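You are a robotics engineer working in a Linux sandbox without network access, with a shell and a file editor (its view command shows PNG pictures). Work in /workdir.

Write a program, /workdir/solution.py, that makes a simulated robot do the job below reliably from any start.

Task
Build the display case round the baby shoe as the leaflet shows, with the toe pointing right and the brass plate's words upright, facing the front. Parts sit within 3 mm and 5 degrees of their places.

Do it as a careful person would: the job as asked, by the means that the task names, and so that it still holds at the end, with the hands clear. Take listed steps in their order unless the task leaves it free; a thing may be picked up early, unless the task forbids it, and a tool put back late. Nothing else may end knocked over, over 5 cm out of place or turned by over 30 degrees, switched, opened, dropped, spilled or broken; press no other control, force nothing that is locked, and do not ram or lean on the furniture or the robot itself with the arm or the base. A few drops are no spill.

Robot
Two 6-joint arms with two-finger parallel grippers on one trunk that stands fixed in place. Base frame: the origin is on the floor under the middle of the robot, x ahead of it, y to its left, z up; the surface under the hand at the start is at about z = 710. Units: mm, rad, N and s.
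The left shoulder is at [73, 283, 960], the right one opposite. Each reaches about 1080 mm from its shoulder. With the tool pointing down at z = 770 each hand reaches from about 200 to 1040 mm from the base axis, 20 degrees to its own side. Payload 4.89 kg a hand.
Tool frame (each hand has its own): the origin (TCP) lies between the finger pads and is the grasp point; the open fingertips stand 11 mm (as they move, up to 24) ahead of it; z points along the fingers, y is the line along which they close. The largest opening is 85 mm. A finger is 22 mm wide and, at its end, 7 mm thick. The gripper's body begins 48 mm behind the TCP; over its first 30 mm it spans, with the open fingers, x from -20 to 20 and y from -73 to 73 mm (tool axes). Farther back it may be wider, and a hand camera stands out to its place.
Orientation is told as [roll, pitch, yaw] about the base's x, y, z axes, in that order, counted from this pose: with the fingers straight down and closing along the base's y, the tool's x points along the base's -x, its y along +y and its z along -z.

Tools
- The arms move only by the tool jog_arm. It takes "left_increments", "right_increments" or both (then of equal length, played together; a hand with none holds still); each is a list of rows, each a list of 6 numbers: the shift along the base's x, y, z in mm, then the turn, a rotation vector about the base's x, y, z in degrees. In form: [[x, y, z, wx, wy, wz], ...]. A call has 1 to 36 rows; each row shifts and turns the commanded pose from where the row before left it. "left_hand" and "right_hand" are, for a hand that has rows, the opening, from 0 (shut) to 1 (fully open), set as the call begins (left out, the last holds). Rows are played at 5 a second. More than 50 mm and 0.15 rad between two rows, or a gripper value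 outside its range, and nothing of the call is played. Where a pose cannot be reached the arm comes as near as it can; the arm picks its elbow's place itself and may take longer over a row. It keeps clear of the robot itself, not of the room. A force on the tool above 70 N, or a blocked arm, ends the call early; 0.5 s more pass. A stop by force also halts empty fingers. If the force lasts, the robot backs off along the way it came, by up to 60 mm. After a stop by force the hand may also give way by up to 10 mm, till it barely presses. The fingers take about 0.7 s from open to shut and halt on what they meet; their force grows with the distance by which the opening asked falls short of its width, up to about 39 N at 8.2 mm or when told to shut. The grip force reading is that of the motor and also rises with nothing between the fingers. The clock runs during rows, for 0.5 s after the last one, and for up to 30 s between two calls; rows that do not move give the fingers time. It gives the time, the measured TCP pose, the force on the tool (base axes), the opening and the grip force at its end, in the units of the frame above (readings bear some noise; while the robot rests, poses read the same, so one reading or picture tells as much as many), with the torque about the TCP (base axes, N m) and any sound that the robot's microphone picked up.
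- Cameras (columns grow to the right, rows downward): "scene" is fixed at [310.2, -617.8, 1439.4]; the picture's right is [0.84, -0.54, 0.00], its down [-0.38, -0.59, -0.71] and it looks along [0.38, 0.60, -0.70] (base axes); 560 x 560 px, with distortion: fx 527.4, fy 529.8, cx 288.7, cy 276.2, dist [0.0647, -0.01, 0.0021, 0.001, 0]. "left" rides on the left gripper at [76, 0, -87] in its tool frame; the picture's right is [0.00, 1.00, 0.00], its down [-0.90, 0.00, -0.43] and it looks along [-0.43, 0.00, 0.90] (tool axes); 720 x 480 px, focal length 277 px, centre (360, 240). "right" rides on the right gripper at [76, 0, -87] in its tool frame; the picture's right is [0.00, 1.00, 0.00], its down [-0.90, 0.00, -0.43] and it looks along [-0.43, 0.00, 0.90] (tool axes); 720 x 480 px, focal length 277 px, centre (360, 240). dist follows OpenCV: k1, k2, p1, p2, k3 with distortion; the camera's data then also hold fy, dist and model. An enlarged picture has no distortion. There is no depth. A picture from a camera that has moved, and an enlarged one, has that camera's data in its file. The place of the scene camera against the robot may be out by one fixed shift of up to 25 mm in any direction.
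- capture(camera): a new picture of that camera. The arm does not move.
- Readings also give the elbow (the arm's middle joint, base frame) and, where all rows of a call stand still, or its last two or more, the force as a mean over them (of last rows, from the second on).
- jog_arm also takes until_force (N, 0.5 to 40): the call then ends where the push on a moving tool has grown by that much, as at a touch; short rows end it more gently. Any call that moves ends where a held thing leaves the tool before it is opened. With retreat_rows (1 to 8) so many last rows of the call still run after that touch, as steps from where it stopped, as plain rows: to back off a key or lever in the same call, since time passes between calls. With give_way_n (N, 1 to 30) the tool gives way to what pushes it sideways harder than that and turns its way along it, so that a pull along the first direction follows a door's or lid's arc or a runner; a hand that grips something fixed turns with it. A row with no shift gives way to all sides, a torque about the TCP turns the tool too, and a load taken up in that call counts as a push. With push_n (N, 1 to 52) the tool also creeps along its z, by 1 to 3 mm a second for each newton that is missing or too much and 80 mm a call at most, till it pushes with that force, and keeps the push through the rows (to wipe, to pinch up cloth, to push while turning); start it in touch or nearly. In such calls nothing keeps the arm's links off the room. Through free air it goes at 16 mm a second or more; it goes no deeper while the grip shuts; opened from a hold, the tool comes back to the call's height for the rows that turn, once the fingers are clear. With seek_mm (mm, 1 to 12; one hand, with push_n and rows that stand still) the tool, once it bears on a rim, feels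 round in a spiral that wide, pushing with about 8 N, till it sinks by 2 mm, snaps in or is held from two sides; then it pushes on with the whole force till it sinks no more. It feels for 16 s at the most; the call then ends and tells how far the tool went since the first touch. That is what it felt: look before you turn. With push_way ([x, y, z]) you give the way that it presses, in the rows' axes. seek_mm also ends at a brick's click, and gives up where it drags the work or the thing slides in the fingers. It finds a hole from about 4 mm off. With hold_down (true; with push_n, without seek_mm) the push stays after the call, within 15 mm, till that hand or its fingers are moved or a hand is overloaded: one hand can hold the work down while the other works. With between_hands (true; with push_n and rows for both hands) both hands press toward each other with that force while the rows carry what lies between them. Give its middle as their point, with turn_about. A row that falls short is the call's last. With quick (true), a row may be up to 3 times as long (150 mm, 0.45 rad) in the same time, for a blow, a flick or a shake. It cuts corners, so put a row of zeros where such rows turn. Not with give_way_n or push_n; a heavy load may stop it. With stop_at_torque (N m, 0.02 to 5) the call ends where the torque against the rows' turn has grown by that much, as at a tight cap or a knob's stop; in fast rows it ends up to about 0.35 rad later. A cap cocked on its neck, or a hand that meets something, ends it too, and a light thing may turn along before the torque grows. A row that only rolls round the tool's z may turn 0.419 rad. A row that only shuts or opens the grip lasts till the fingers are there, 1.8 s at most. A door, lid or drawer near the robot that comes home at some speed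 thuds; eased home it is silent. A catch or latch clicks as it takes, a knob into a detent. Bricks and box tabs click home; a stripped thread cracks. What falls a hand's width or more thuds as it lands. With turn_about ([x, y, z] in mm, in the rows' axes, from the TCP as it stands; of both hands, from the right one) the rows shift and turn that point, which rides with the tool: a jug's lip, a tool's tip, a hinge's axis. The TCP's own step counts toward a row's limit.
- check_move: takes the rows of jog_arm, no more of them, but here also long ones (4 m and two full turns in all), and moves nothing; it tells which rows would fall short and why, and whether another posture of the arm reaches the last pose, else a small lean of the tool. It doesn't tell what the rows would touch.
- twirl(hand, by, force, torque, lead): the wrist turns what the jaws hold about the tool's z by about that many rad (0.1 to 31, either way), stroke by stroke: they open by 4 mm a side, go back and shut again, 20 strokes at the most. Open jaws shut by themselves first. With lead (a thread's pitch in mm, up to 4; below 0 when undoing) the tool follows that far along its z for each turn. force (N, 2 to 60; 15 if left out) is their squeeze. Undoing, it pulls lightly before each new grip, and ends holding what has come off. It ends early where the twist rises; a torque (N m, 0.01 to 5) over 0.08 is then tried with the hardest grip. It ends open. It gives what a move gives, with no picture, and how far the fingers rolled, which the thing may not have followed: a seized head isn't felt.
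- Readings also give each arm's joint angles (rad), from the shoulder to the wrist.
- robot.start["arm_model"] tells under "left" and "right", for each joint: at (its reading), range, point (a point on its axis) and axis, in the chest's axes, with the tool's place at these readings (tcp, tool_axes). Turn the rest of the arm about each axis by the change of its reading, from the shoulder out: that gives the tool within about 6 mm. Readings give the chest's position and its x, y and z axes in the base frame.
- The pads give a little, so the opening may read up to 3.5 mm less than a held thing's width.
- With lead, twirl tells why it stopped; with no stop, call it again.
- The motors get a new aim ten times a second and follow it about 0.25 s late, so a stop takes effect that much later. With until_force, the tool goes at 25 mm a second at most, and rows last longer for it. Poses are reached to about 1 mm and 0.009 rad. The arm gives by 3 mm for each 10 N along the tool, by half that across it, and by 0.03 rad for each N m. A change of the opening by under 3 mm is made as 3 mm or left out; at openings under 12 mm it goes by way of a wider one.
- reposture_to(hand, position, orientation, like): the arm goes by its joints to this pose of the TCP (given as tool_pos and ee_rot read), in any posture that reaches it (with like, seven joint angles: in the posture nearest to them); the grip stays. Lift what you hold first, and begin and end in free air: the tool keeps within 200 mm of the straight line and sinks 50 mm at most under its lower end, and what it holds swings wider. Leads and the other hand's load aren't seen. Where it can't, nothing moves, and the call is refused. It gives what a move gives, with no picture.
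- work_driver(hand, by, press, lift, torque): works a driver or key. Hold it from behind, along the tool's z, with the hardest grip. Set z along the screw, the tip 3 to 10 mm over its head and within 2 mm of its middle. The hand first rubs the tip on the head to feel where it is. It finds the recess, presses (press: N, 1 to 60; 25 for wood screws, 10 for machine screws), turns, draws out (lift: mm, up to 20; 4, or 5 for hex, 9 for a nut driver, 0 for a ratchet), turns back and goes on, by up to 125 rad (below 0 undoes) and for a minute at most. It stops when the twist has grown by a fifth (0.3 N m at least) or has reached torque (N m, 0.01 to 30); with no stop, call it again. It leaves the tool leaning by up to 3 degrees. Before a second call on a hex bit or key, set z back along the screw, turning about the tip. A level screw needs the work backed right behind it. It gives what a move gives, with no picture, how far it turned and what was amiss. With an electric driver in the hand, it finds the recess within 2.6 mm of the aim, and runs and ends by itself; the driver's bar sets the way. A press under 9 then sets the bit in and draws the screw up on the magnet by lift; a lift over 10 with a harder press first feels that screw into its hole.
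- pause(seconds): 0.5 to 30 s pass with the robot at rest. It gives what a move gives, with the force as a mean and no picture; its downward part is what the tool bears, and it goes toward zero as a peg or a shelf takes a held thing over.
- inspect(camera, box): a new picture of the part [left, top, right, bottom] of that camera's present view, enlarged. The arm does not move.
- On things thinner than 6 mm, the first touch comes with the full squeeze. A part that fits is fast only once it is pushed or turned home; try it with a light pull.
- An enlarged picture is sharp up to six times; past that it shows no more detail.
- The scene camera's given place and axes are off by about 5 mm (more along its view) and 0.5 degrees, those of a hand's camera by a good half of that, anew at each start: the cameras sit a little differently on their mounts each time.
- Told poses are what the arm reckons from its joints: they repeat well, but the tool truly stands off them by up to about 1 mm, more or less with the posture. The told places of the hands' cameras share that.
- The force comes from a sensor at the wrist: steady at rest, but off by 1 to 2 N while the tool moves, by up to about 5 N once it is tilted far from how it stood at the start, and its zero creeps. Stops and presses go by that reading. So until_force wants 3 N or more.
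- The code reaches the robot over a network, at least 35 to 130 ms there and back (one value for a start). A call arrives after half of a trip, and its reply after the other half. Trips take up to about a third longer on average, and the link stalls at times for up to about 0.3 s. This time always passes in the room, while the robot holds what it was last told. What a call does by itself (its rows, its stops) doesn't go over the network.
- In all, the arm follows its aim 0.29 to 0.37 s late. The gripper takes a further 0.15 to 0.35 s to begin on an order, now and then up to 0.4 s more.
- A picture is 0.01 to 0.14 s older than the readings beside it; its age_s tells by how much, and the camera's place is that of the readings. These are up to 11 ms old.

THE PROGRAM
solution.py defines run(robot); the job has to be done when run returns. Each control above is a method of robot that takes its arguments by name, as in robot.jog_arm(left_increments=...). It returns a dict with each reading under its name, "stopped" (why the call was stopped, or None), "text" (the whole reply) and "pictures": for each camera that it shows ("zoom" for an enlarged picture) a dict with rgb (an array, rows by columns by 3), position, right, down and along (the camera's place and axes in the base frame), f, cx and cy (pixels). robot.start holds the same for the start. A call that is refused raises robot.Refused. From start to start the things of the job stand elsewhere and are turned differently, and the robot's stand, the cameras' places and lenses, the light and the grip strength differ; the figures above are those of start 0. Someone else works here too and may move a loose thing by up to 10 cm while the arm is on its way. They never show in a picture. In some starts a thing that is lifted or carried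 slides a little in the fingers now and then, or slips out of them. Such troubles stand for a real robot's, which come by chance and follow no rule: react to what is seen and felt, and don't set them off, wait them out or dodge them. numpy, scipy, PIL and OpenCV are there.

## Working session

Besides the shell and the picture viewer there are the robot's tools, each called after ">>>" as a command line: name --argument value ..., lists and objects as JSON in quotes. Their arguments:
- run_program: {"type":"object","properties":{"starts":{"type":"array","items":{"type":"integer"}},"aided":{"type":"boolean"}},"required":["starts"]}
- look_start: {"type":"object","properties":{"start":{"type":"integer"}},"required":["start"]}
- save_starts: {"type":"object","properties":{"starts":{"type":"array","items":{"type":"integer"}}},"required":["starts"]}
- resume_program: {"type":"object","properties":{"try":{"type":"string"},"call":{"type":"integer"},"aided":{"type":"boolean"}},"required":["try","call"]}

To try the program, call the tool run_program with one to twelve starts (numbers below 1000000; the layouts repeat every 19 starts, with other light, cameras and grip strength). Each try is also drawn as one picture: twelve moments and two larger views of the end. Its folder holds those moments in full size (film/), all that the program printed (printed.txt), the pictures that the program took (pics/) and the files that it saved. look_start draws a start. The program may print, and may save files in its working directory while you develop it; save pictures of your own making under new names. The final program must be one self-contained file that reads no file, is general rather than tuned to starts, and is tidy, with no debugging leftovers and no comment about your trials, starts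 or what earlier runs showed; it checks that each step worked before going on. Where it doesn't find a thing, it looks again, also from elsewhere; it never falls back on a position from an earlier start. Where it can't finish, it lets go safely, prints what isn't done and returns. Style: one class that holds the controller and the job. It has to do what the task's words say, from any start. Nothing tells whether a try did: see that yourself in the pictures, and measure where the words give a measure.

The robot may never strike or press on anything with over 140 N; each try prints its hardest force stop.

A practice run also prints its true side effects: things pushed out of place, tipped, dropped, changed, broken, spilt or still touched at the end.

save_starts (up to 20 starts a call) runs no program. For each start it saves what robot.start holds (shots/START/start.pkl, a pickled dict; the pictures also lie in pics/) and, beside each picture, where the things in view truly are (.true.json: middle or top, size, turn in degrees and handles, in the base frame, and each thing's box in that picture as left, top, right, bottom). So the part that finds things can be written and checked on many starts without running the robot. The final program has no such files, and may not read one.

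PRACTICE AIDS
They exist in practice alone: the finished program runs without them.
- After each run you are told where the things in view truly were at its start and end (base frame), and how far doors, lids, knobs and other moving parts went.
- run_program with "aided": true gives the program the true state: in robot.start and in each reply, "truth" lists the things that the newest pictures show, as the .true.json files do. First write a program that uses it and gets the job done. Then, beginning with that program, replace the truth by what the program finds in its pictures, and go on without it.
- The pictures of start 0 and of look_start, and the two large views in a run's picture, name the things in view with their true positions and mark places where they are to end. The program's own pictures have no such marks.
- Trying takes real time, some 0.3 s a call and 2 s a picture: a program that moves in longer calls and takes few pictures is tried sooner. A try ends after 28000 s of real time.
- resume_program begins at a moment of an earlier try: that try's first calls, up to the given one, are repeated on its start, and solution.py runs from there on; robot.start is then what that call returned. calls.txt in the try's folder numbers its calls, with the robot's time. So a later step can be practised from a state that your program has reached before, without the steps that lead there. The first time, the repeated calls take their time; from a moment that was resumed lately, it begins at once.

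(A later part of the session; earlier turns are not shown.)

```bash
cd /workdir && cat src/60_build.py
```

```text
    # ------------------------------------------------------------ picking and carrying

    def pick(self, part, plan, look):
        """Takes the part, if asked after looking at it from above and once more from close by."""
        hand, grip, part.pose = plan.hand, plan.grip, plan.start
        self.travel(hand, backed(part.pose @ grip.approach))
        self.set_jaws(hand, grip.opening)
        for slack in (6.0, 3.0):
            if look:
                self.confirm(hand, part, slack)
            target = part.pose @ grip.approach
            if not self.steer(hand, backed(target), pace=5, until_force=6):
                break
        else:
            self.steer(hand, target, pace=3, until_force=5)
        if not alike(self.read_pose(hand), target, 3, 3):
            self.failed_grips.append(target)
            self.move(hand, backed(self.read_pose(hand), 20), pace=8)
            raise self.lose(part, "has something in the fingers' way")
        if grip.shallow:
            self.graze(hand, grip)
        self.close_jaws(hand, part, grip)
        pose = inv(self.read_pose(hand)) @ target @ inv(grip.pose)
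        pose[1, 3] -= apply(pose @ grip.pose, [0, 0, -12])[1]
        self.held = SimpleNamespace(part=part, hand=hand, grip=grip, pose=pose, stuck=False)
        if not max(EMPTY_OPENING, 0.75 * grip.width) < self.opening(hand) < grip.opening - 4:
            self.failed_grips.append(target)
            self.let_go()
            raise self.lose(part, "is not between the jaws")

    def close_jaws(self, hand, part, grip):
        """Shuts the jaws; on the soft shoe only till they hold it, for a hard grip would squash it to one side."""
        for opening in np.arange(grip.width - 3, 0, -3) if part is self.shoe else [0]:
            self.set_jaws(hand, opening)
            if self.reading[f"{hand}_gripper_force"] > 2.5:
                break

    def graze(self, hand, grip):
        """Feels for the ground beside a flat part, and rises so far that the closing fingertips just clear it."""
        growth = (fingertip_lead(grip.width) - fingertip_lead(grip.opening)) * self.read_pose(hand)[2, 2]
        self.shift(hand, [0, 0, -growth - 4.5], pace=0.5, until_force=3.5)
        self.shift(hand, [0, 0, growth + 0.5], pace=1)

    def held_pose(self):
        return self.read_pose(self.held.hand) @ self.held.pose

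    def carry(self, goal):
        """Takes the held part to the goal. It may have slid down in the fingers, so it comes down by touch."""
        hand = self.held.hand
        if not (self.shift(hand, [0, 0, 18], pace=4, until_force=20) and self.move(hand, *self.route(goal), pace=20)
                and self.guide(goal, 5, 6)):
            raise RuntimeError(f"the way of the {self.held.part.name} was cut short")

    def let_go(self):
        hand = self.held.hand
        self.set_jaws(hand, self.held.grip.opening)
        self.held = None
        self.move(hand, backed(self.read_pose(hand), 45), pace=8)
        self.cross(hand)

    # ------------------------------------------------------------ fitting

    def sight_held(self, hand):
        """A picture of the held part from either hand, and the plinth's pose
        as the edges that will guide the part show it in that picture. The lid hides the plinth itself."""
        part = self.held.part
        part.pose = self.held_pose()
        if part is not self.lid:
            self.confirm(hand, self.plinth)
        mouth = shifted(part.place, [0, 0, part.kind.entry])
        guides = guide_shape(apply(mouth, corners_of(np.eye(4), part.kind.bounds) * [1, 1, 0]))
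        others = self.screens(self.plinth, *(self.posts if mouth[2, 3] > POST_HEIGHT / 2 else ()))
        view = self.look(hand, [*corners_of(part.pose, part.kind.bounds, 10), *apply(self.plinth.pose, guides.points)])
        spans = {0: (1.6, 0.2), 1: (1.6, 0.2), 5: (0.009, 0.003)}
        pose = sweep([view], guides, self.plinth.pose, mouth, spans, others)
        fit = refine([view], guides, pose, mouth, np.array([1, 1, 0.05, 1e-4, 1e-4, 0.003]), others, self.plinth.pose)
        if fit.count < (35 if part is self.lid else 50):
            return view, self.plinth.pose
        if fit.support < 0.7:
            raise RuntimeError(f"the place of the {part.name} is not in order")
        return view, fit.pose

    def fit_held(self, views):
        """Finds how the part sits in the fingers: it may have slid or swung in the plane of the pads,
        and a round part may have turned between them."""
        part = self.held.part
        pose, shape, others = self.held_pose(), part.kind.pressed, self.screens(part)
        pivot = inv(self.held.pose) @ frame((0, 0, -12))
        rounded = part is self.shoe or part is self.lid
        sigmas = np.array([4, 1, 4, 0.05, 0.1, 0.05] if rounded else [4, 1, 4, 0.005, 0.1, 0.005])
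        best = Fit(pose, 0.0, 0)
        ever_wider = [(2.5, 0.025, 0, 0), (9, 0.15, 0, 0)] + [(6, 0.1, sunk, 0) for sunk in (12, 21, 30)]
        ever_wider += [(22, 0.3, 0, k / 3) for k in (0, 1, -1, 2, -2, 3, -3)]
        for shift, swing, sunk, swung in ever_wider:
            if swung and best.support > 0.65:
                break
            spans = {0: (shift, shift / 12), 2: (shift, shift / 12), 4: (swing, swing / 12)}
            spans.update({5: (0.2 if part is self.lid else 0.08, 0.02)} if rounded else {1: (1.5, 0.5)})
            guess = shifted(changed(pose, pivot, [0, 0, 0, 0, swung, 0]), [0, 0, -sunk])
            fit = refine(views, shape, sweep(views, shape, guess, pivot, spans, others), pivot, sigmas, others, guess)
            if fit.support > best.support + 0.04:
                best = fit
        if self.opening(self.held.hand) < EMPTY_OPENING or not self.convincing(views[-1], part, best, others):
            raise RuntimeError(f"the {part.name} is not seen in the fingers")
        part.pose, self.held.pose = best.pose, self.held.pose @ inv(pose) @ best.pose

    def bring_other_hand(self):
        """Brings the free hand to where it sees the held part from the side, and names it."""
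        other, middle = OTHER[self.held.hand], corners_of(self.held_pose(), self.held.part.kind.bounds).mean(0)
        self.cross(other, self.vantage(other, middle, 390, yaw_of(self.plinth.pose) - SIDE[other] * 55, -50))
        return other

    def measure_held(self):
        """Looks at the held part over its place, and gives the pose of the plinth to aim by. A hand's own camera
        sees little of a sheet or of the shoe, so the other hand looks at these too, from the side."""
        part, hand = self.held.part, self.held.hand
        if not (is_sheet(part) or part is self.shoe):
            self.fit_held([self.look(hand, corners_of(self.held_pose(), part.kind.bounds, 10))])
            return self.sight_held(hand)[1]
        side, seen = self.sight_held(self.bring_other_hand())
        self.park(OTHER[hand])
        view, base = self.sight_held(hand)
        self.fit_held([view, side._replace(pose=base @ inv(seen) @ side.pose)])
        return base

    def line_up(self, place):
        """Gives the held part's seat, once the part is seen to hang over it."""
        part, hand, grip = self.held.part, self.held.hand, self.held.grip
        for _ in range(4):
            seat = self.measure_held() @ place
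            hover = shifted(seat, [0, 0, part.kind.entry + 14])
            if not (alike(inv(self.held.pose), grip.pose, 40, 12)
                    and self.has_room(hand, part, grip, seat @ inv(self.held.pose), -2)):
                raise RuntimeError(f"the {part.name} has slid too far in the fingers")
            miss = delta_of(inv(hover) @ part.pose)
            if norm(miss[:2]) < 4 and abs(miss[2]) < 9 and norm(miss[3:]) < (0.035 if part is self.shoe else 0.02):
                return seat
            if not (self.guide(raised(hover, part.pose[2, 3]), 4) and self.guide(hover, 4)):
                raise RuntimeError(f"the {part.name} met something over its place")
        raise RuntimeError(f"the {part.name} does not come to rest in the fingers")

    def guide(self, pose, pace, force=5.0):
        """Brings the held part to a pose, stopping at a touch."""
        held = self.held
        return self.steer(held.hand, pose @ inv(held.pose), held.pose[:3, 3], pace=pace, until_force=force)

    def held_miss(self, seat):
        return (self.held_pose() - seat)[:3, 3]

    def hover_at(self, pose):
        """Brings the held part to a pose in free air, from above, as exactly as the arm can."""
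        for again in range(3):
            if again:
                self.shift(self.held.hand, [0, 0, 4], pace=4)
            if not self.guide(pose, 3):
                return False
            if norm(self.held_miss(pose)[:2]) < 0.45:
                break
        return True

    def thread_pane(self, seat):
        """Runs a pane down its grooves: one corner first, then against that post, then the other corner.
        It must hang free all the way, for a push on a corner would turn it in the fingers."""
        hand, half = self.held.hand, self.held.part.kind.bounds[0, 1, 1]
        side = np.sign(apply(inv(self.held.pose) @ self.mount(hand), [0, 0, 0])[1])
        lean = frame(roll=-side * np.degrees(2.6 / half)) @ frame((0, -side * half, 0))
        if not self.hover_at(seat @ frame((0, side * (half - 1.5), POST_HEIGHT + 3)) @ lean):
            return False
        limit = self.upthrust(hand) + 2.0
        for offset in ([0, 0, -6.5], 2.8 * side * seat[:3, 1], [0, 0, -6]):
            if not self.shift(hand, offset, pace=1, until_force=4) or self.upthrust(hand) > limit:
                return False
        return (self.guide(shifted(seat, [0, 0, POST_HEIGHT - 11]), 1.5, 4) and self.upthrust(hand) < limit
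                and self.shift(hand, [0, 0, -10], pace=1.5, until_force=4) and self.upthrust(hand) < limit
                and self.shift(hand, [0, 0, 14 - self.held_miss(seat)[2]], pace=3, until_force=5))

    def insert(self, seat):
        """Lowers the held part till it is felt to rest, and any but a pane more firmly if it hangs on a bevel.
        Tells whether it came to its seat, or a pane so near that the grooves see to the rest."""
        part = self.held.part
        if is_pane(part):
            ready, forces, leeway = self.thread_pane(seat), [5], 45
        else:
            ready = self.hover_at(shifted(seat, [0, 0, part.kind.entry + 3]))
            forces, leeway = [5, 12], 2.8 if part.kind.entry else 4.0
        for force in forces if ready else []:
            self.shift(self.held.hand, [0, 0, -3.5 - self.held_miss(seat)[2]], pace=0.8, until_force=force)
            if self.held_miss(seat)[2] < 2.2:
                break
        return self.held_miss(seat)[2] < leeway

    def put(self, place):
        part, hand = self.held.part, self.held.hand
        self.carry(self.plinth.pose @ shifted(place, [0, 0, part.kind.entry + 20]))
        for aside in (0, 0, 0.8, -0.8):
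            seat = self.line_up(place)
            if self.insert(seat @ frame((aside, 0, 0))):
                part.pose = seat
                self.let_go()
                return
            self.shift(hand, [0, 0, part.kind.entry + 10 - self.held_miss(seat)[2]], pace=4)
        raise RuntimeError(f"the {part.name} does not go into its place")

    def check(self, hand, part):
        """Looks whether the part that was let go sits in its place, the plate with its words to the front."""
        corners = corners_of(part.pose, part.kind.bounds)
        side = np.sign(part.place[1, 3]) or SIDE[hand]
        self.cross(hand, self.vantage(hand, corners.mean(0), 300, yaw_of(self.plinth.pose) - side * 35, -15))
        part.fitted = True
        self.confirm(hand, self.plinth)
        self.confirm(hand, part)
        if not self.in_place(part):
            raise self.lose(part, "sits off its place")
        if part is self.plate and lettering([self.look(hand, corners)], part.kind.shape, part.pose) <= 1:
            raise self.lose(part, "does not show its words")

    def install(self, part, plan):
        place = inv(self.plinth.pose) @ plan.end
        self.pick(part, plan, True)
        self.put(place)
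        self.check(plan.hand, part)
        if all(other.fitted != (other is self.lid) for other in self.parts):
            self.doubtful.append(self.plinth)

    # ------------------------------------------------------------ setting parts right

    def lower(self, depth):
        """Lowers the held part till it touches; gives the height of the hand."""
        self.shift(self.held.hand, [0, 0, -depth], pace=1.5, until_force=4)
        if self.opening(self.held.hand) < EMPTY_OPENING:
            raise RuntimeError(f"the {self.held.part.name} has slipped out")
        return self.read_pose(self.held.hand)[2, 3]

    def measure_askew(self):
        """Finds how a pane sits that the jaws have taken as it lay, perhaps by a corner only."""
        part, hand = self.held.part, self.held.hand
        pose, pivot, others = self.held_pose(), inv(self.held.pose) @ frame((0, 0, -20)), self.screens(part)
        corners = corners_of(pose, part.kind.bounds, 30)
        views = [self.look(hand, corners), self.look(self.bring_other_hand(), corners)]
        self.park(OTHER[hand])
        as_planned = hone(views, part.kind.shape, pose, others)
        for turn in (0.45, 0.2, 0.08):
            pose = sweep(views, part.kind.shape, pose, pivot, {axis: (turn, turn / 15) for axis in (3, 4, 5)}, others)
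        fit = max(as_planned, hone(views, part.kind.shape, pose, others), key=lambda option: option.support)
        if fit.support > (0.7 if self.opening(hand) > self.held.grip.width + 0.4 else 0.85):
            self.held.pose = inv(self.read_pose(hand)) @ fit.pose

    def set_down(self, rest):
        """Sets the held part down on a board. A sheet is felt into its rack, at the spot where it goes deepest."""
        part, hand = self.held.part, self.held.hand
        self.carry(shifted(rest, [0, 0, 2 * HEADROOM + SAG]))
        if is_pane(part):
            self.measure_askew()
        floor, heights = (rest @ inv(self.held.pose))[2, 3], {}
        asides = sorted(np.linspace(-4.5, 4.5, 11), key=abs) if is_sheet(part) and abs(rest[2, 0]) < 0.5 else ()
        for aside in (*asides, None):
            offset = min(heights, key=heights.get, default=0) if aside is None else aside
            self.hover_at(shifted(rest @ frame((offset, 0, 0)), [0, 0, self.held_miss(rest)[2] - 3]))
            heights[offset] = self.lower(self.held_miss(rest)[2] + 20)
            if aside is None or heights[offset] < floor + 6:
                break
            self.shift(hand, [0, 0, 8], pace=4)
        part.pose, part.lost = self.held_pose(), True
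        self.let_go()

    def relocate(self, part, plan):
        """Brings a part to a board by a plan; tells whether there was one to follow."""
        if plan is None or part.rescues >= MAX_RESCUES:
            return False
        part.fitted, part.rescues = False, part.rescues + 1
        self.pick(part, plan, False)
        self.set_down(plan.end)
        self.doubtful.append(self.plinth)
        return True

    def rescue(self, part):
        """Brings a part from any pose to a better one; tells whether there was a way."""
        return self.relocate(part, self.plan_rescue(part, 0.5) or self.plan_rescue(part, -1.0))

    def empty_hand(self):
        """Sets what is still held down on a board or, failing that, gently on what is below it."""
        part, hand = self.held.part, self.held.hand
        self.set_jaws(hand, 0)
        if self.opening(hand) > EMPTY_OPENING:
            grip = self.held.grip._replace(pose=inv(self.held.pose))
            for group in () if self.held.stuck else part.kind.rests:
                if plan := self.plan(part, [Plan(0, hand, None, grip, None)], self.rests(part, *group), -2):
                    self.held.stuck = True
                    self.set_down(plan.end)
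                    return
            self.lower(corners_of(self.held_pose(), part.kind.bounds)[:, 2].min() - TABLE_HEIGHT + 20)
        part.pose, part.lost = self.held_pose(), True
        self.let_go()

    # ------------------------------------------------------------ bringing things within reach

    def shortfall(self, base, placed):
        """How far the plinth or a board has to come forward for the hands to reach the parts at their poses."""
        def reached(distance, part, pose):
            pose = shifted(pose, (5 - distance) * base.pose[:3, 0])
            return any(self.can_work(self.nearer_hand(part.pose[:3, 3]), pose @ turn @ grip.pose)
                       for grip, turn in product(part.kind.grips, part.kind.turns) if grip.rank == 0)

        return next((d for d in range(0, 260, 10) if all(reached(d, *pair) for pair in placed)), 0)

    def pull_plinth(self, distance):
        """Draws the plinth nearer by its slot, keeping between the boards. Where an upright hand doesn't reach,
        a leaning one takes the slot by its ends; that grip holds for a short stroke only."""
        hand = self.nearer_hand(self.plinth.pose[:3, 3])
        grip, opening = frame((SLOT_X, 0, 26.5), -90 * SIDE[hand]), 26
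        if not self.can_work(hand, self.plinth.pose @ grip):
            grip = frame((SLOT_X, 0, 2), 0, -30) @ frame((11, 0, fingertip_lead(SLOT_LENGTH)))
            opening, distance = FULL_OPENING, 35
        self.travel(hand, self.plinth.pose @ grip)
        self.set_jaws(hand, opening)
        for slack, height in ((6.0, 40), (3.0, 0)):
            self.confirm(hand, self.plinth, slack)
            if not self.steer(hand, shifted(self.plinth.pose @ grip, [0, 0, height]), pace=4, until_force=6):
                raise self.lose(self.plinth, "has something in the fingers' way")
        self.set_jaws(hand, 0)
        before = self.read_pose(hand)
        lane = apply(inv(self.plinth.pose), [board.pose[:3, 3] for board in self.boards.values()])[:, 1].mean()
        stroke = [-distance, np.clip(lane, -distance / 7, distance / 7)]
        if self.opening(hand) > EMPTY_OPENING:
            self.shift(hand, self.plinth.pose[:3, :2] @ stroke, pace=5, until_force=35)
        self.set_jaws(hand, opening)
        self.note(self.plinth, shifted(self.plinth.pose, (self.read_pose(hand) - before)[:3, 3] * [1, 1, 0]))
        self.cross(hand)
        self.confirm(hand, self.plinth, 10.0)

    def slide_board(self, hand, distance):
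        """Slides a board along itself, with two fingertips pressed on its free front part."""
        board = self.boards[hand]
        spots_to_press = [board.pose @ frame((x, 0, fingertip_lead(FULL_OPENING) + 10)) for x in (-100, -130, -70, -40)]
        pose = next((pose for pose in spots_to_press if self.clear(self.arm(hand, pose, FULL_OPENING), 5)), None)
        if pose is None:
            raise RuntimeError(f"there is no room to slide the {board.name}")
        self.travel(hand, pose)
        self.set_jaws(hand, FULL_OPENING)
        if not self.move(hand, pose, pace=5, until_force=6):
            raise self.lose(board, "has something in the fingers' way")
        self.shift(hand, [0, 0, -15], pace=1, until_force=6)
        self.move(hand, push_n=15)
        self.shift(hand, distance * board.pose[:3, 0], pace=4, push_n=15)
        self.cross(hand)
        self.note(board, board.pose @ frame((distance, 0, 0)))
        self.review(board)

    def return_board(self, hand):
        """Slides a board back, till it is seen about where it stood."""
        distance = apply(inv(self.boards[hand].pose), self.slid_from[hand])[0]
        if distance > 15:
            self.slide_board(hand, distance)
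        else:
            del self.slid_from[hand]

    # ------------------------------------------------------------ the whole job

    def neighbours(self, part, room):
        """The loose or later parts within so much room over the part or over its seat, the latest first."""
        spans = [(shifted(pose, [0, 0, 15]), part.kind.bounds) for pose in (part.pose, self.plinth.pose @ part.place)]
        return [other for other in reversed(self.known(part, *self.bases))
                if (other.stage > part.stage or not other.fitted)
                and any(gap(span, (other.pose, other.kind.bounds)) < room for span in spans)]

    def attempt(self, part):
        """Fits the part, or first brings it to where it can be taken; tells whether there was a way."""
        seat = self.plinth.pose @ part.place
        for least in (1.5, -1.0):
            if plan := self.plan(part, self.takings(part, part.pose, part.kind.grips, least), [seat], least):
                self.install(part, plan)
                return True
        hand = self.nearer_hand(part.pose[:3, 3])
        racked = any(alike(self.boards[hand].pose @ frame(site) @ turn, part.pose, 10, 8)
                     for (side, site), turn in product(RACK_SITES, part.kind.turns) if side == hand)
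        standing = [(other, other.pose) for other in self.parts if not other.fitted and tilt_of(other.pose) < 10]
        if racked and (distance := self.shortfall(self.boards[hand], standing)):
            self.slid_from.setdefault(hand, self.boards[hand].pose[:3, 3])
            self.slide_board(hand, -distance)
            return True
        return any(self.takings(part, seat, part.kind.grips, -1.0)) and self.rescue(part)

    def advance(self, due):
        """Gets on with a part of a step of the leaflet that lies free, or else moves what stands in the way,
        or else makes do with the room that there is."""
        if not (any(self.attempt(part) for part in due if not self.neighbours(part, -4.5))
                or any(self.rescue(other) for other in self.neighbours(due[0], 30))
                or any(self.attempt(part) or self.relocate(part, self.plan_removal(part)) for part in due)):
            raise self.lose(due[0], "lies where no grip can take it")

    def step(self):
        """Does the next thing that the job calls for; tells whether nothing was left to do."""
        lost = [item for item in self.things if item.lost]
        todo = [part for part in self.parts if not part.fitted]
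        if self.held:
            self.empty_hand()
        elif self.unsurveyed and not self.plinth.lost:
            self.survey(self.unsurveyed[0])
            del self.unsurveyed[0]
        elif lost:
            self.find(min(lost, key=lambda item: item.kind.glazed))
        elif self.doubtful:
            self.review(self.doubtful.pop())
        elif todo:
            seats = [(part, self.plinth.pose @ part.place) for part in todo]
            if len(todo) > 4 and (distance := self.shortfall(self.plinth, seats)):
                self.pull_plinth(distance + 5)
            else:
                self.advance([part for part in todo if part.stage == todo[0].stage])
        elif self.slid_from:
            self.return_board(next(iter(self.slid_from)))
        else:
            return True
        return False

    def build(self):
        """Works step by step; after a setback it looks at everything again before it goes on."""
        setbacks = []
        for _ in range(MAX_STEPS):
            try:
                if self.step():
                    break
            except (RuntimeError, self.robot.Refused) as trouble:
                setbacks.append(str(trouble))
                self.doubtful = list(self.bases)
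                if setbacks.count(str(trouble)) >= MAX_SETBACKS:
                    break
        self.withdraw()
        missing = [part.name for part in self.parts if not part.fitted]
        if missing:
            print(f"Not fitted: {', '.join(missing)}.", *(f"Last trouble: {reason}." for reason in setbacks[-1:]))

    def withdraw(self):
        """Leaves both hands empty and clear of the work."""
        for hand in (*SIDE, *SIDE):
            try:
                if self.held:
                    self.empty_hand()
                self.park(hand)
            except (RuntimeError, self.robot.Refused) as trouble:
                print(f"While withdrawing: {trouble}.")


def run(robot):
    CaseBuilder(robot).build()
```

```bash
cd /workdir && cat src/00_head.py src/10_geometry.py src/20_shapes.py src/25_kit.py
```

```text
"""Builds the display case round the baby shoe."""
from collections import namedtuple
from functools import cache
from itertools import product
from types import SimpleNamespace

import cv2
import numpy as np
from numpy.linalg import inv, norm
from scipy.interpolate import CubicSpline
from scipy.ndimage import distance_transform_edt, gaussian_filter1d, maximum_filter, uniform_filter1d
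from scipy.optimize import least_squares
from scipy.spatial.transform import Rotation

SIDE = {"left": 1, "right": -1}
OTHER = {"left": "right", "right": "left"}
FULL_OPENING, EMPTY_OPENING = 85.0, 1.2
ARM_STRETCH, WRIST_OFFSET, WRIST_LINK, WRIST_TO_TCP = 808.0, 127.0, 100.0, 242.0
MAX_TILT, MAX_ROLL = 62.0, 168.0
TABLE_HEIGHT, SAFE_HEIGHT, HEADROOM, SAG = 710.0, 866.0, 17.0, 11.0
MAX_STEPS, MAX_SETBACKS, MAX_RESCUES = 160, 6, 10

Shape = namedtuple("Shape", "points ways faces solids spots")
Kind = namedtuple("Kind", "shape outline pressed bounds turns aliases entry grips spare_grips rests glazed")
Grip = namedtuple("Grip", "rank pose approach width opening shallow")
View = namedtuple("View", "image pose f centre screens")
Fit = namedtuple("Fit", "pose support count")
Plan = namedtuple("Plan", "cost hand start grip end")
# ---------------------------------------------------------------- geometry

def frame(pos=(0, 0, 0), yaw=0.0, pitch=0.0, roll=0.0):
    """A 4x4 pose; the angles are degrees about the fixed x, y and z axes."""
    pose = np.eye(4)
    pose[:3, :3] = Rotation.from_euler("xyz", [roll, pitch, yaw], degrees=True).as_matrix()
    pose[:3, 3] = pos
    return pose


def nudge(delta):
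    """The pose of a shift (mm) and a rotation vector (rad)."""
    pose = np.eye(4)
    pose[:3, :3] = Rotation.from_rotvec(delta[3:]).as_matrix()
    pose[:3, 3] = delta[:3]
    return pose


def delta_of(pose):
    return np.r_[pose[:3, 3], Rotation.from_matrix(pose[:3, :3]).as_rotvec()]


def apply(pose, points):
    return np.asarray(points, float) @ pose[:3, :3].T + pose[:3, 3]


def shifted(pose, shift):
    pose = pose.copy()
    pose[:3, 3] += shift
    return pose


def raised(pose, height):
    """The pose, lifted to the height if it is below it."""
    return shifted(pose, [0, 0, max(0.0, height - pose[2, 3])])


def backed(pose, distance=40.0):
    """The pose of a hand, drawn back along the steepest way that lies in the plane of its pads."""
    way = [0, 0, 1] - pose[2, 1] * pose[:3, 1]
    return shifted(pose, distance * way / norm(way))


def alike(first, second, shift, turn):
    """Whether two poses are within so many mm and degrees of each other."""
    delta = delta_of(inv(first) @ second)
    return norm(delta[:3]) < shift and np.degrees(norm(delta[3:])) < turn


def between(start, end, pace):
    """Poses from one pose to another, at most the pace (mm) and 7.5 degrees apart."""
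    a, b = (np.r_[p[:3, 3], Rotation.from_matrix(p[:3, :3]).as_euler("xyz", degrees=True)[::-1]] for p in (start, end))
    count = int(np.ceil(max(1, norm((b - a)[:3]) / pace, np.abs(b - a)[3:].sum() / 7.5)))
    return [frame(values[:3], *values[3:]) for values in np.linspace(a, b, count + 1)[1:]]


def yaw_of(pose):
    return np.degrees(np.arctan2(pose[1, 0], pose[0, 0]))


def tilt_of(pose):
    return np.degrees(np.arccos(np.clip(pose[2, 2], -1, 1)))


def wrap(angle, period=360.0):
    return (angle + period / 2) % period - period / 2


def path_edges(corners, z, closed=True):
    """The edges along a list of (x, y) corners at one height."""
    points = [(x, y, z) for x, y in corners]
    return list(zip(points, points[1:] + points[:1] if closed else points[1:]))


def smooth_path(knots, steps, ends="natural"):
    return CubicSpline(np.arange(len(knots)), knots, bc_type=ends)(np.arange((len(knots) - 1) * steps + 1) / steps)


def rectangle(hx, hy, x=0.0, y=0.0):
    return [(x - hx, y - hy), (x + hx, y - hy), (x + hx, y + hy), (x - hx, y + hy)]


def uprights(corners, z0, z1):
    return [((x, y, z0), (x, y, z1)) for x, y in corners]


def solid(hx, hy, z0, z1, x=0.0, y=0.0):
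    return (x - hx, y - hy, z0), (x + hx, y + hy, z1)


def corners_of(pose, solids, margin=0.0):
    """The corners of one box round all the boxes."""
    return apply(pose, list(product(*zip(solids[:, 0].min(0) - margin, solids[:, 1].max(0) + margin))))


def table_patch(centre, reach, height):
    """The corners of the room over a square of the table."""
    return corners_of(frame((*centre[:2], TABLE_HEIGHT)), np.array([solid(reach, reach, 0, height)]))


def inside(points, bodies, margin):
    """Which points lie within the margin of any of the bodies, each given as (pose, boxes)."""
    within = np.zeros(len(points), bool)
    for pose, boxes in bodies:
        local = apply(inv(pose), points)[:, None]
        within |= ((local > boxes[:, 0] - margin) & (local < boxes[:, 1] + margin)).all(2).any(1)
    return within


def gap(first, second):
    """The room between two bodies; negative where they overlap."""
    a, b = first[0][:3, :3].T, second[0][:3, :3].T
    axes = np.vstack([a, b, np.cross(a[:, None], b).reshape(9, 3)])
    axes = axes[norm(axes, axis=1) > 0.05]
    axes = (axes / norm(axes, axis=1, keepdims=True)).T
    middles = [apply(pose, boxes.mean(1)) @ axes for pose, boxes in (first, second)]
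    halves = [(boxes[:, 1] - boxes[:, 0]) / 2 @ np.abs(pose[:3, :3].T @ axes) for pose, boxes in (first, second)]
    return (np.abs(middles[0][:, None] - middles[1]) - halves[0][:, None] - halves[1]).max(2).min()


def block_edges(hx, hy, z0, z1, x=0.0, y=0.0):
    corners = rectangle(hx, hy, x, y)
    return path_edges(corners, z0) + path_edges(corners, z1) + uprights(corners, z0, z1)


def spots(colour, xs, ys, zs):
    """A grid of points that show a colour."""
    return [(*point, *colour) for point in product(xs, ys, zs)]


def make_shape(edges, solids, spacing, fine=None, paint=()):
    """Sample points along the edges (short ones more finely), with the boxes that can hide them."""
    points, ways = [], []
    for a, b in np.array(edges, float):
        length = norm(b - a)
        count = max(1, round(length / (fine if fine and length < 8 else spacing)))
        points += [a + (b - a) * (k + 0.5) / count for k in range(count)]
        ways += [(b - a) / length] * count
    return Shape(np.array(points), np.array(ways), np.zeros((len(points), 3)),
                 np.array(solids, float).reshape(-1, 2, 3), np.array(paint, float).reshape(-1, 5))


# ---------------------------------------------------------------- the kit
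# A part's frame has its origin in the middle of its underside, x from front to back and z up.
# The plinth's origin is the middle of the case, on top of the stone. Lengths are in mm.

BOARD_HEIGHT, PLINTH_HEIGHT, PAD_HEIGHT, POST_HEIGHT = 8.0, 24.0, 18.0, 100.0
LID_SKIRT, LID_REST = 6.0, 5.0
SOCKET_X, SOCKET_Y, SLOT_X, SLOT_LENGTH = 50.0, 88.0, -78.0, 77.5
SKIN = 0.04

# The kit comes on two boards, one by each hand: their racks (x, y, half length, height) and open places.
RACKS = {"left": ((25, 60, 30, 16), (25, -60, 30, 16), (75, 20, 53, 16), (125, 20, 53, 16)),
         "right": ((-115, -70, 25, 12),)}
RACK_SITES = [(side, (x, y, 0)) for side, racks in RACKS.items() for x, y, _, _ in racks]
OPEN_SITES = [("left", (-105, y, 0)) for y in (-55, 0, 55)] + [("right", (x, y, 0)) for x, y in ((-75, 45), (-45, -45))]
LID_SITE = ("right", (80, 0, LID_REST))

# Colours as log(red / green) and log(green / blue).
STONE, BRASS, PLY, OAK, WALNUT = (0.01, 0.02), (0.25, 0.95), (0.11, 0.31), (0.29, 0.45), (0.3, 0.48)
FELT, CANVAS, LACE, GLASS, BLUE = (0.7, -0.06), (0.14, 0.84), (0.06, 0.12), (-0.1, 0.03), (-0.3, -0.22)


def plinth_shape():
    """The brass fittings: four sockets, the frame for the pad and the slot for the plate."""
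    outer, mouth, inner, slit = 12.45, 10.53, 9.35, 2.8
    edges, solids = [], [solid(80, 112, -PLINTH_HEIGHT, -2, -8)]
    for sx, sy in rectangle(1, 1):
        def placed(corners):
            return [(sx * (SOCKET_X + x), sy * (SOCKET_Y + y)) for x, y in corners]
        for r, z in ((outer, 0), (outer, 9.9), (mouth, 9.9), (inner, 8.6), (inner, 0)):
            edges += path_edges(placed([(-r, slit), (-r, r), (r, r), (r, -r), (slit, -r)]), z, False)
            edges += path_edges(placed([(-r, -slit), (-r, -r), (-slit, -r)]), z, False)
        for r, top in ((mouth, 9.9), (inner, 8.6)):
            for wall in (((r, -outer), (outer, outer)), ((-outer, r), (outer, outer)),
                         ((-outer, slit), (-r, outer)), ((-outer, -outer), (-r, -slit)),
                         ((slit, -outer), (outer, -r)), ((-outer, -outer), (-slit, -r))):
                ends = np.array(placed(wall))
                solids.append(((*ends.min(0), 0), (*ends.max(0), top)))
    for x, hx, hy, top in ((0, 32.78, 70.78, 4.9), (SLOT_X, 5.05, SLOT_LENGTH / 2, 8.9)):
        for inset, z in ((0, 0), (0, top), (1.63, top), (3.12, top - 1.6), (3.12, 0)):
            edges += path_edges(rectangle(hx - inset, hy - inset, x), z)
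        for wall, z in ((1.63, top), (3.12, top - 1.6)):
            for side in (-1, 1):
                solids += [solid(wall / 2, hy, 0, z, x + side * (hx - wall / 2)),
                           solid(hx, wall / 2, 0, z, x, side * (hy - wall / 2))]
    paint = spots(STONE, (-75, -50, -20, 0, 20, 50), (-55, 55), [0]) + spots(STONE, (-75, -20, 20), (-95, 95), [0])
    return make_shape(edges, solids, 3.0, paint=paint)


def stone_shape():
    """The plinth as it shows from afar."""
    fittings = plinth_shape()
    edges = path_edges(rectangle(80, 112, -8), -1) + path_edges(rectangle(32, 70), 4)
    edges += path_edges(rectangle(5, 38, SLOT_X), 8)
    for x, y in rectangle(SOCKET_X, SOCKET_Y):
        edges += path_edges(rectangle(12, 12, x, y), 8)
    return make_shape(edges, fittings.solids[:1], 10.0, paint=fittings.spots)


def board_shape(side):
    edges, rails = path_edges(rectangle(150, 120), 0), []
    for x, y, half, height in RACKS[side]:
        edges += path_edges(rectangle(8.1, half, x, y), height)
        rails += [solid(3, half, 0, height, x + offset, y) for offset in (-5.1, 5.1)]
    if side == LID_SITE[0]:
        rails += [solid(40, 5, 0, LID_REST + LID_SKIRT, LID_SITE[1][0], y) for y in (-60, 60)]
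    paint = spots(PLY, (-140, -70, -10), (-105, -60, 0, 60, 105), [0]) + spots(PLY, (50, 100), (-112, 112), [0])
    return make_shape(edges, rails, 10.0, paint=paint)


def post_shape():
    """A square post with bevelled ends and a groove in each side; the grooves flare out at the top."""
    core, groove, mouth, crown, half, bevel = 5.03, 1.83, 3.03, 8.03, 9.0, 2.0
    edges, solids = [], [solid(core, core, 0, POST_HEIGHT)]
    for sx, sy in rectangle(1, 1):
        def rib(low, high):
            return [(sx * x, sy * y) for x, y in ((core, low), (high, low), (high, high), (low, high), (low, core))]
        for low, end, shoulder in ((groove, 0, bevel), (mouth, POST_HEIGHT, POST_HEIGHT - bevel)):
            edges += path_edges([(sx * core, 0), *rib(low, crown), (0, sy * core)], end, False)
            edges += path_edges(rib(groove, half)[1:4], shoulder, False)
            edges += [((*a, shoulder), (*b, end)) for a, b in zip(rib(groove, half)[1:4], rib(low, crown)[1:4])]
        edges += uprights(rib(groove, half)[1:4], bevel, POST_HEIGHT - bevel)
        for low, high, z0, z1 in ((groove, crown, 0, bevel), (groove, half, bevel, POST_HEIGHT - bevel),
                                  (mouth, crown, 0, POST_HEIGHT)):
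            size, middle = (high - low) / 2, (high + low) / 2
            solids.append(solid(size, size, z0, z1, sx * middle, sy * middle))
    faces, ribs = (-9.1, 9.1), (-5.5, 5.5)
    paint = spots(WALNUT, faces, ribs, (20, 50, 80)) + spots(WALNUT, ribs, faces, (20, 50, 80))
    return make_shape(edges, solids, 4.0, 1.5, paint + spots(WALNUT, (-3, 3), (-3, 3), (0, POST_HEIGHT)))


def guide_shape(mouth):
    """The edges of the plinth or of its posts round the corners at which a part enters its place."""
    pieces = [(plinth_shape(), (0, 0, 0))]
    if mouth[:, 2].max() > POST_HEIGHT / 2:
        pieces = [(post_shape(), (x, y, 0)) for x, y in rectangle(SOCKET_X, SOCKET_Y)]
    moved = [shape._replace(points=shape.points + at, solids=shape.solids + at) for shape, at in pieces]
    whole = Shape(*map(np.concatenate, zip(*moved)))
    near = ((whole.points > mouth.min(0) - 25) & (whole.points < mouth.max(0) + 25)).all(1)
    return whole._replace(points=whole.points[near], ways=whole.ways[near], faces=whole.faces[near])


def shoe_shape(squash=1.0):
    """The sole, the rim of the opening and the tongue with its label; the toe points along -y.
    The sole shows only on the side that faces the eye. A grip squashes the shoe across its width."""
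    welt = smooth_path([(0.3, -59.5), (16.3, -53.3), (24.5, -38.4), (23.5, -20.6), (15.7, 1.9), (15.1, 23.8),
                        (15.7, 43.7), (8.6, 55.6), (0.8, 57.5), (-7.9, 56.2), (-16, 45.5), (-17.8, 23.6),
                        (-20.5, 3.8), (-25.3, -19), (-22.7, -37.8), (-13, -52.6), (0.3, -59.5)], 6, "periodic")
    welt = np.c_[welt, 11.9 + 3 * np.maximum(0, (-welt[:, 1] - 15) / 45) ** 2]
    outward = np.cross(np.gradient(welt, axis=0), [0, 0, 1])
    sole = welt + 1.3 * outward / norm(outward, axis=1, keepdims=True) - [0, 0, 10.2]
    rim = smooth_path([(13.7, 23.9, 34.9), (13.7, 35.8, 33.8), (9.6, 49.2, 39.5), (0.8, 52.8, 42.4),
                       (-10.2, 49.4, 39.8), (-14.2, 35.7, 33.7), (-14.4, 24.5, 34.8)], 5)
    tongue = smooth_path([(13.4, 22.9, 43.4), (7.6, 22.6, 47.7), (-0.2, 23.1, 49.6), (-9, 22.7, 47.8),
                          (-15.3, 22.8, 43.4)], 3)
    label = [(4.6, 10.7, 41.9), (4.2, 17.7, 46.7), (-6.6, 17.7, 46.7), (-6.2, 10.7, 41.9)]
    paint = spots(CANVAS, (-12, 0, 12), (-48, -38, -28), [23]) + spots(LACE, [0], (-15, -10), [32])
    paint += spots(LACE, (-8, 0, 8), (4, 21), [43]) + spots(STONE, (-6, 6), (32, 44), [38])
    paint += spots(LACE, (-6, 6), (-40, 0, 40), [0])
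    solids = [solid(13, 51, 0, 17), solid(20, 15, 0, 19, 0, -28),
              solid(13, 32, 0, 28, -1, 18), solid(12, 9, 0, 39, -1, 12)]
    edges = [edge for path in (welt, sole, rim, tongue, label) for edge in zip(path, path[1:])]
    shape = make_shape(edges, solids, 2.5, paint=paint)
    _, y, z = shape.points.T
    slope = np.where(z < 8, -0.2, np.interp(y, [-35, -15, 20], [0.8, 0.3, 0.0]))
    faces = (np.cross(shape.ways, [0, 0, 1]) + slope[:, None] * [0, 0, 1]) * (z < 20)[:, None]
    return shape._replace(points=shape.points * [squash, 1, 1], faces=faces)


def pad_shape():
    """The pad's edges are rounded, so it looks a little smaller than it is."""
    size = 28.3, 66.3, 1.4, PAD_HEIGHT - 1.4
    paint = spots(FELT, (-22, 0, 22), np.linspace(-60, 60, 5), (0, PAD_HEIGHT))
    return make_shape(block_edges(*size), [solid(*size)], 3.0, paint=paint)


def sheet_shape(half, height, colour):
    """A sheet, 3 mm thick. Glass is clear but for its rim, which is so bright that it looks thicker."""
    face = 1.75 if colour == GLASS else 1.5
    edges = block_edges(face, half, 0, height)
    paint = spots(colour, [0], np.linspace(-0.9, 0.9, 7) * half, [height])
    if colour == GLASS:
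        rim = [solid(face, SKIN, 0, height, 0, y) for y in (-half, half)]
        return make_shape(edges, rim + [solid(face, half, z - SKIN, z + SKIN) for z in (0, height)], 3.0, 0.75, paint)
    paint += spots(colour, (-1.6, 1.6), np.linspace(-0.9, 0.9, 5) * half, (0.6 * height, 0.9 * height))
    return make_shape(edges, [solid(face, half, 0, height)], 3.0, 0.75, paint)


def lid_shape():
    """The lid has a skirt that reaches down round the posts, and a round knob."""
    ring = np.array([(np.cos(a), np.sin(a)) for a in np.arange(16) * np.pi / 8])
    edges = path_edges(rectangle(64.2, 101.9), 13.9) + path_edges(10 * ring, 37.1) + path_edges(12.1 * ring, 35.1)
    edges += [((x, -99.5, 0), (x, 99.5, 0)) for x in (-64.5, 64.5)]
    edges += [((-61.5, y, 0), (61.5, y, 0)) for y in (-102.5, 102.5)]
    paint = spots(OAK, (-55, -30, 30, 55), np.linspace(-92, 92, 5), [14])
    return make_shape(edges, [solid(64.2, 101.9, 0, 13.9), solid(8.4, 8.4, 13.9, 35)], 4.0, paint=paint)


def fingertip_lead(opening):
    """How far the fingertips stand ahead of the grasp point."""
    return np.sqrt(57.5 ** 2 - (opening / 2 - 5.7) ** 2) - 33.0


@cache
def hand_solids(opening):
    """Boxes round the gripper, the camera's first. The hand's frame has z toward the wrist and
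    y along the jaws' travel; the camera is on its -x side."""
    half, tip = opening / 2, -fingertip_lead(opening)
    solids = [solid(20, 18, 90, 128, -86), solid(20, 38, 60, 90), solid(38, 38, 85, 295), solid(12, 18, 85, 135, 47)]
    knuckles = np.linspace(half + 32, max(64 + half / 4, half + 32), 5)
    finger = [(11, half, half + 8, tip, tip + 20), (11.5, half, half + 14, tip + 20, tip + 38),
              (13.5, half, half + 22, tip + 38, tip + 45), (13.5, half, half + 32, tip + 45, tip + 60),
              (19.5, half, half + 14, tip + 40, 48), (19.5, min(half, 7), half + 14, 48, 85)]
    finger += [(11, half + 14, knuckles[k], tip + 46 + 8 * k, 95) for k in range(1, 5)]
    for (depth, inner, outer, z0, z1), side in product(finger, (-1, 1)):
        solids.append(solid(depth, (outer - inner) / 2, z0, z1, 0, side * (outer + inner) / 2))
    return np.array(solids, float)


def wrist_solids(side):
    """Boxes round the two links behind the hand."""
    return np.array([solid(100, 44, -44, 44, -45), solid(44, 118, -44, 44, -WRIST_LINK, side * WRIST_OFFSET / 2)])


def grips(anchors, width, pitches, bites=(12,), skews=(0,), yaws=(0,), play=14):
    """Grips, best first. At an anchor the jaws close along its y, and the fingertips reach past it by the bite.
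    With a skew the hand comes in rolled against the part, which then swings into line as it is lifted."""
    found = []
    for rank, (bite, skew, pitch, anchor) in enumerate(product(bites, skews, pitches, anchors)):
        depth = bite + 11 * abs(np.sin(np.radians(pitch)))
        middle = frame((0, 0, depth / 2 - fingertip_lead(width)))
        opening = width + play + (depth + 1) * abs(np.tan(np.radians(skew)))
        for yaw in yaws:
            pose = anchor @ frame(pitch=pitch) @ frame((0, 0, fingertip_lead(width) - bite), yaw)
            found.append(Grip(rank, pose, pose @ middle @ frame(roll=skew) @ inv(middle), width, opening, False))
    return found


def rated(candidates, bounds):
    """Those grips that get hold of the part, ranked by how much of it the pads cover and how well it balances."""
    middle, found = corners_of(np.eye(4), bounds).mean(0), []
    for grip in candidates:
        tip = -fingertip_lead(grip.width)
        cover = -gap((grip.pose, np.array([solid(11, 100, tip, tip + 37)])), (np.eye(4), bounds))
        if cover > 1.2:
            rank = 20 / min(cover, 20) + tilt_of(inv(grip.pose) @ grip.approach) / 10
            rank += norm(apply(grip.pose, [0, 0, tip]) - middle) / 40
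            found.append(grip._replace(rank=rank, shallow=cover < 4))
    return found


def turns(yaws, rolls=(0,), height=0.0):
    """Turns about a part's middle; a roll of 180 puts it upside down."""
    return [frame((0, 0, height * roll / 180), yaw, 0, roll) for roll, yaw in product(rolls, yaws)]


def postures(pitches=(0,), rolls=(0,), yaws=range(0, 360, 30)):
    return [frame((0, 0, 0), *angles) for angles in product(yaws, pitches, rolls)]


def kind(shape, bounds, **traits):
    """A sort of thing. outline: what a search looks for; pressed: its shape in a grip; bounds: the room it takes;
    turns: those that leave it the same; aliases: those that only a close look tells apart; entry: the height over
    its seat at which it enters; grips: those to fit it with; spare_grips: those to take it up from any pose;
    rests: groups of sites and postures to set it down in, best first; glazed: whether it is clear."""
    bounds = np.array(bounds, float)
    plain = Kind(shape, shape, shape, bounds, turns([0]), turns([0]), 0.0, [], [], [], False)._replace(**traits)
    return plain._replace(spare_grips=rated(plain.spare_grips, bounds))


def box_kind(shape, hx, hy, height, **traits):
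    outline = make_shape(block_edges(hx, hy, 0, height), [], 3.0, paint=shape.spots)
    return kind(shape, [solid(hx, hy, 0, height)], outline=outline, **traits)


def rim_anchors(half, height):
    """Anchors along the top edge and one side edge of a sheet."""
    top = [frame((0, y, height), -90) for y in np.linspace(10 - half, half - 10, round(half / 15))]
    side = [frame((0, half, z), -90, -90) for z in np.linspace(10, height - 10, max(1, round(height / 30)))]
    return top + side


def rim_grips(anchors):
    return (grips(anchors, 3, range(-60, 61, 15), (20, 10, 3), play=10)
            + grips(anchors, 3, range(-45, 46, 15), (14, 8, 4), (-36, -24, -12, 12, 24, 36), play=6))


def pane_kind(half, colour, offsets):
    return box_kind(sheet_shape(half, 99, colour), 1.5, half, 99,
                    turns=turns((0, 180), (0, 180), 99), entry=POST_HEIGHT,
                    grips=grips([frame((0, y, 86), -90) for y in offsets], 3, (-25, -35, -12), (26, 12)),
                    spare_grips=rim_grips(rim_anchors(half, 99)), glazed=colour == GLASS,
                    rests=[(RACK_SITES[:4], postures(yaws=[0])), (RACK_SITES[:4], postures(rolls=[90], yaws=[0]))])


def plate_kind():
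    flips = turns((0, 180), (0, 180), 32)
    by_its_ends = grips([frame((0, 0, z)) for z in (8, 16, 24)], 70, range(-165, 181, 15), range(-10, 13, 2),
                        yaws=(0, 180), play=11)
    by_its_rim = rim_grips([flip @ anchor for flip, anchor in product(flips, rim_anchors(35, 32))])
    return box_kind(sheet_shape(35, 32, BRASS), 1.5, 35, 32, aliases=flips, entry=9,
                    grips=grips([frame((0, 0, 30.5))], 3, [0], yaws=(-90, 90)),
                    spare_grips=by_its_ends + by_its_rim,
                    rests=[(RACK_SITES, postures(yaws=(0, 180))),
                           (OPEN_SITES, postures([90], yaws=(-105, 105)) + postures([-90], yaws=(-75, 75))),
                           (RACK_SITES, postures(rolls=(-90, 90), yaws=(0, 180)))])


def post_kind():
    return box_kind(post_shape(), 9, 9, POST_HEIGHT, turns=turns(range(0, 360, 90)), entry=10,
                    aliases=turns([0], (0, 180), POST_HEIGHT),
                    grips=grips([frame((0, 0, 86))], 18, (-25, -35, -12, -45)),
                    spare_grips=grips([frame((0, 0, z)) for z in range(14, 87, 18)], 18, range(-165, 181, 15),
                                      (12, 7, 3, 0, -4), play=10),
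                    rests=[(OPEN_SITES, postures(yaws=(0, 30, 60))), (OPEN_SITES, postures([90], yaws=(-105, 105)))])


def pad_kind():
    across = grips([frame((0, y, 9), -90) for y in range(-54, 55, 18)], 58, range(-90, 91, 15), (6, 0, -5))
    by_its_faces = grips([frame((29, y, 9), 90, 0, 90) for y in range(-56, 57, 28)], PAD_HEIGHT, range(-60, 61, 30),
                         (20, 10), (-25, 0, 25))
    return kind(pad_shape(), [solid(29, 67, 0, PAD_HEIGHT)], turns=turns((0, 180), (0, 180), PAD_HEIGHT), entry=5,
                grips=grips([frame((0, y, 19.4), -90) for y in (0, -12, 12, -24, 24, -36, 36)], 58, [0]),
                spare_grips=across + by_its_faces,
                rests=[(OPEN_SITES, postures(yaws=(-30, 0, 30))), (OPEN_SITES, postures([45]))])


def shoe_kind():
    by_its_waist = [grip for yaw in (-90, 90)
                    for grip in grips([frame((-1.4, y, 19), yaw) for y in (0, 12)], 41.5, (0, -15), play=24)]
    across = grips([frame((-2, y, 19), -90) for y in (0, 12, 30)], 39, range(-165, 181, 15),
                   (12, 4), (-15, 0, 15), (0, 180), 26)
    by_its_sole = grips([frame((0, y, 18), yaw, 0, 90) for y, yaw in product((-15, 0), (-90, 90))], 36, (-30, 0, 30),
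                        (12, 4), (-15, 0, 15), (0, 180), 34)
    bounds = [solid(18, 7, 0, 26, 0, -53), solid(26.5, 23, 0, 30, 0, -23), solid(20, 30, 0, 50, -1, 30)]
    return kind(shoe_shape(), bounds, pressed=shoe_shape(0.95), grips=by_its_waist, spare_grips=across + by_its_sole,
                rests=[(OPEN_SITES, postures()), (OPEN_SITES, postures((-30, 30)) + postures(rolls=(-35, 35))),
                       (OPEN_SITES, postures(rolls=(-70, 70)))])


def lid_kind():
    return kind(lid_shape(), [solid(64.5, 102.5, 0, 14), solid(12, 12, 14, 37)], turns=turns((0, 180)),
                aliases=turns([0], (0, 180), 14), entry=LID_SKIRT,
                grips=[grip for yaw in (0, 90) for grip in grips([frame((0, 0, 31), yaw)], 24, (-20, -30, -8))],
                spare_grips=grips([frame((0, 0, 31), yaw) for yaw in range(0, 180, 15)], 24,
                                  range(-50, 51, 10), (12, 6)),
                rests=[([LID_SITE], postures(yaws=(-20, 0, 20))), ([LID_SITE], postures((-20, 0, 20), (-20, 0, 20)))])


def thing(name, sort, stage=1, place=None, home=None):
    """One thing, with its step in the leaflet, its place on the plinth and the site where it comes packed."""
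    return SimpleNamespace(name=name, kind=sort, stage=stage, place=place, home=home,
                           pose=None, lost=True, fitted=False, rescues=0)


def is_sheet(item):
    return item.kind.bounds[0, 1, 0] - item.kind.bounds[0, 0, 0] < 4


def is_pane(item):
    return item.kind.entry == POST_HEIGHT


def make_plinth():
    fittings = [solid(12.5, 12.5, 0, 10, x, y) for x, y in rectangle(SOCKET_X, SOCKET_Y)]
    fittings += [solid(32.8, 70.8, 0, 5), solid(5, SLOT_LENGTH / 2, 0, 9, SLOT_X)]
    stone = solid(80, 112, -PLINTH_HEIGHT, 0, -8)
    return thing("plinth", kind(plinth_shape(), [*fittings, stone], outline=stone_shape()))


def make_board(side):
    shape = board_shape(side)
    return thing(f"{side} board", kind(shape, [*shape.solids, solid(150, 120, -BOARD_HEIGHT, 0)]))


def make_parts():
    """The parts in the leaflet's order."""
    post, short_pane = post_kind(), pane_kind(44.5, GLASS, (5,))
    return [thing("felt pad", pad_kind(), 2, frame(), ("left", (-110, -35, 0))),
            thing("brass plate", plate_kind(), 2, frame((SLOT_X, 0, 0)), RACK_SITES[4]),
            thing("baby shoe", shoe_kind(), 3, frame((0, 0, PAD_HEIGHT))),
            thing("back right post", post, 4, frame((SOCKET_X, -SOCKET_Y, 0)), ("left", (-40, -90, 0))),
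            thing("back left post", post, 4, frame((SOCKET_X, SOCKET_Y, 0)), ("left", (-40, -30, 0))),
            thing("front right post", post, 4, frame((-SOCKET_X, -SOCKET_Y, 0)), ("left", (-40, 30, 0))),
            thing("front left post", post, 4, frame((-SOCKET_X, SOCKET_Y, 0)), ("left", (-40, 90, 0))),
            thing("long pane", pane_kind(82.5, GLASS, (30, 10)), 5, frame((-SOCKET_X, 0, 0)), RACK_SITES[2]),
            thing("back panel", pane_kind(82.5, BLUE, (30, 10)), 5, frame((SOCKET_X, 0, 0)), RACK_SITES[3]),
            thing("right pane", short_pane, 6, frame((0, -SOCKET_Y, 0), 90), RACK_SITES[1]),
            thing("left pane", short_pane, 6, frame((0, SOCKET_Y, 0), 90), RACK_SITES[0]),
            thing("lid", lid_kind(), 7, frame((0, 0, POST_HEIGHT - LID_SKIRT)), LID_SITE)]
```

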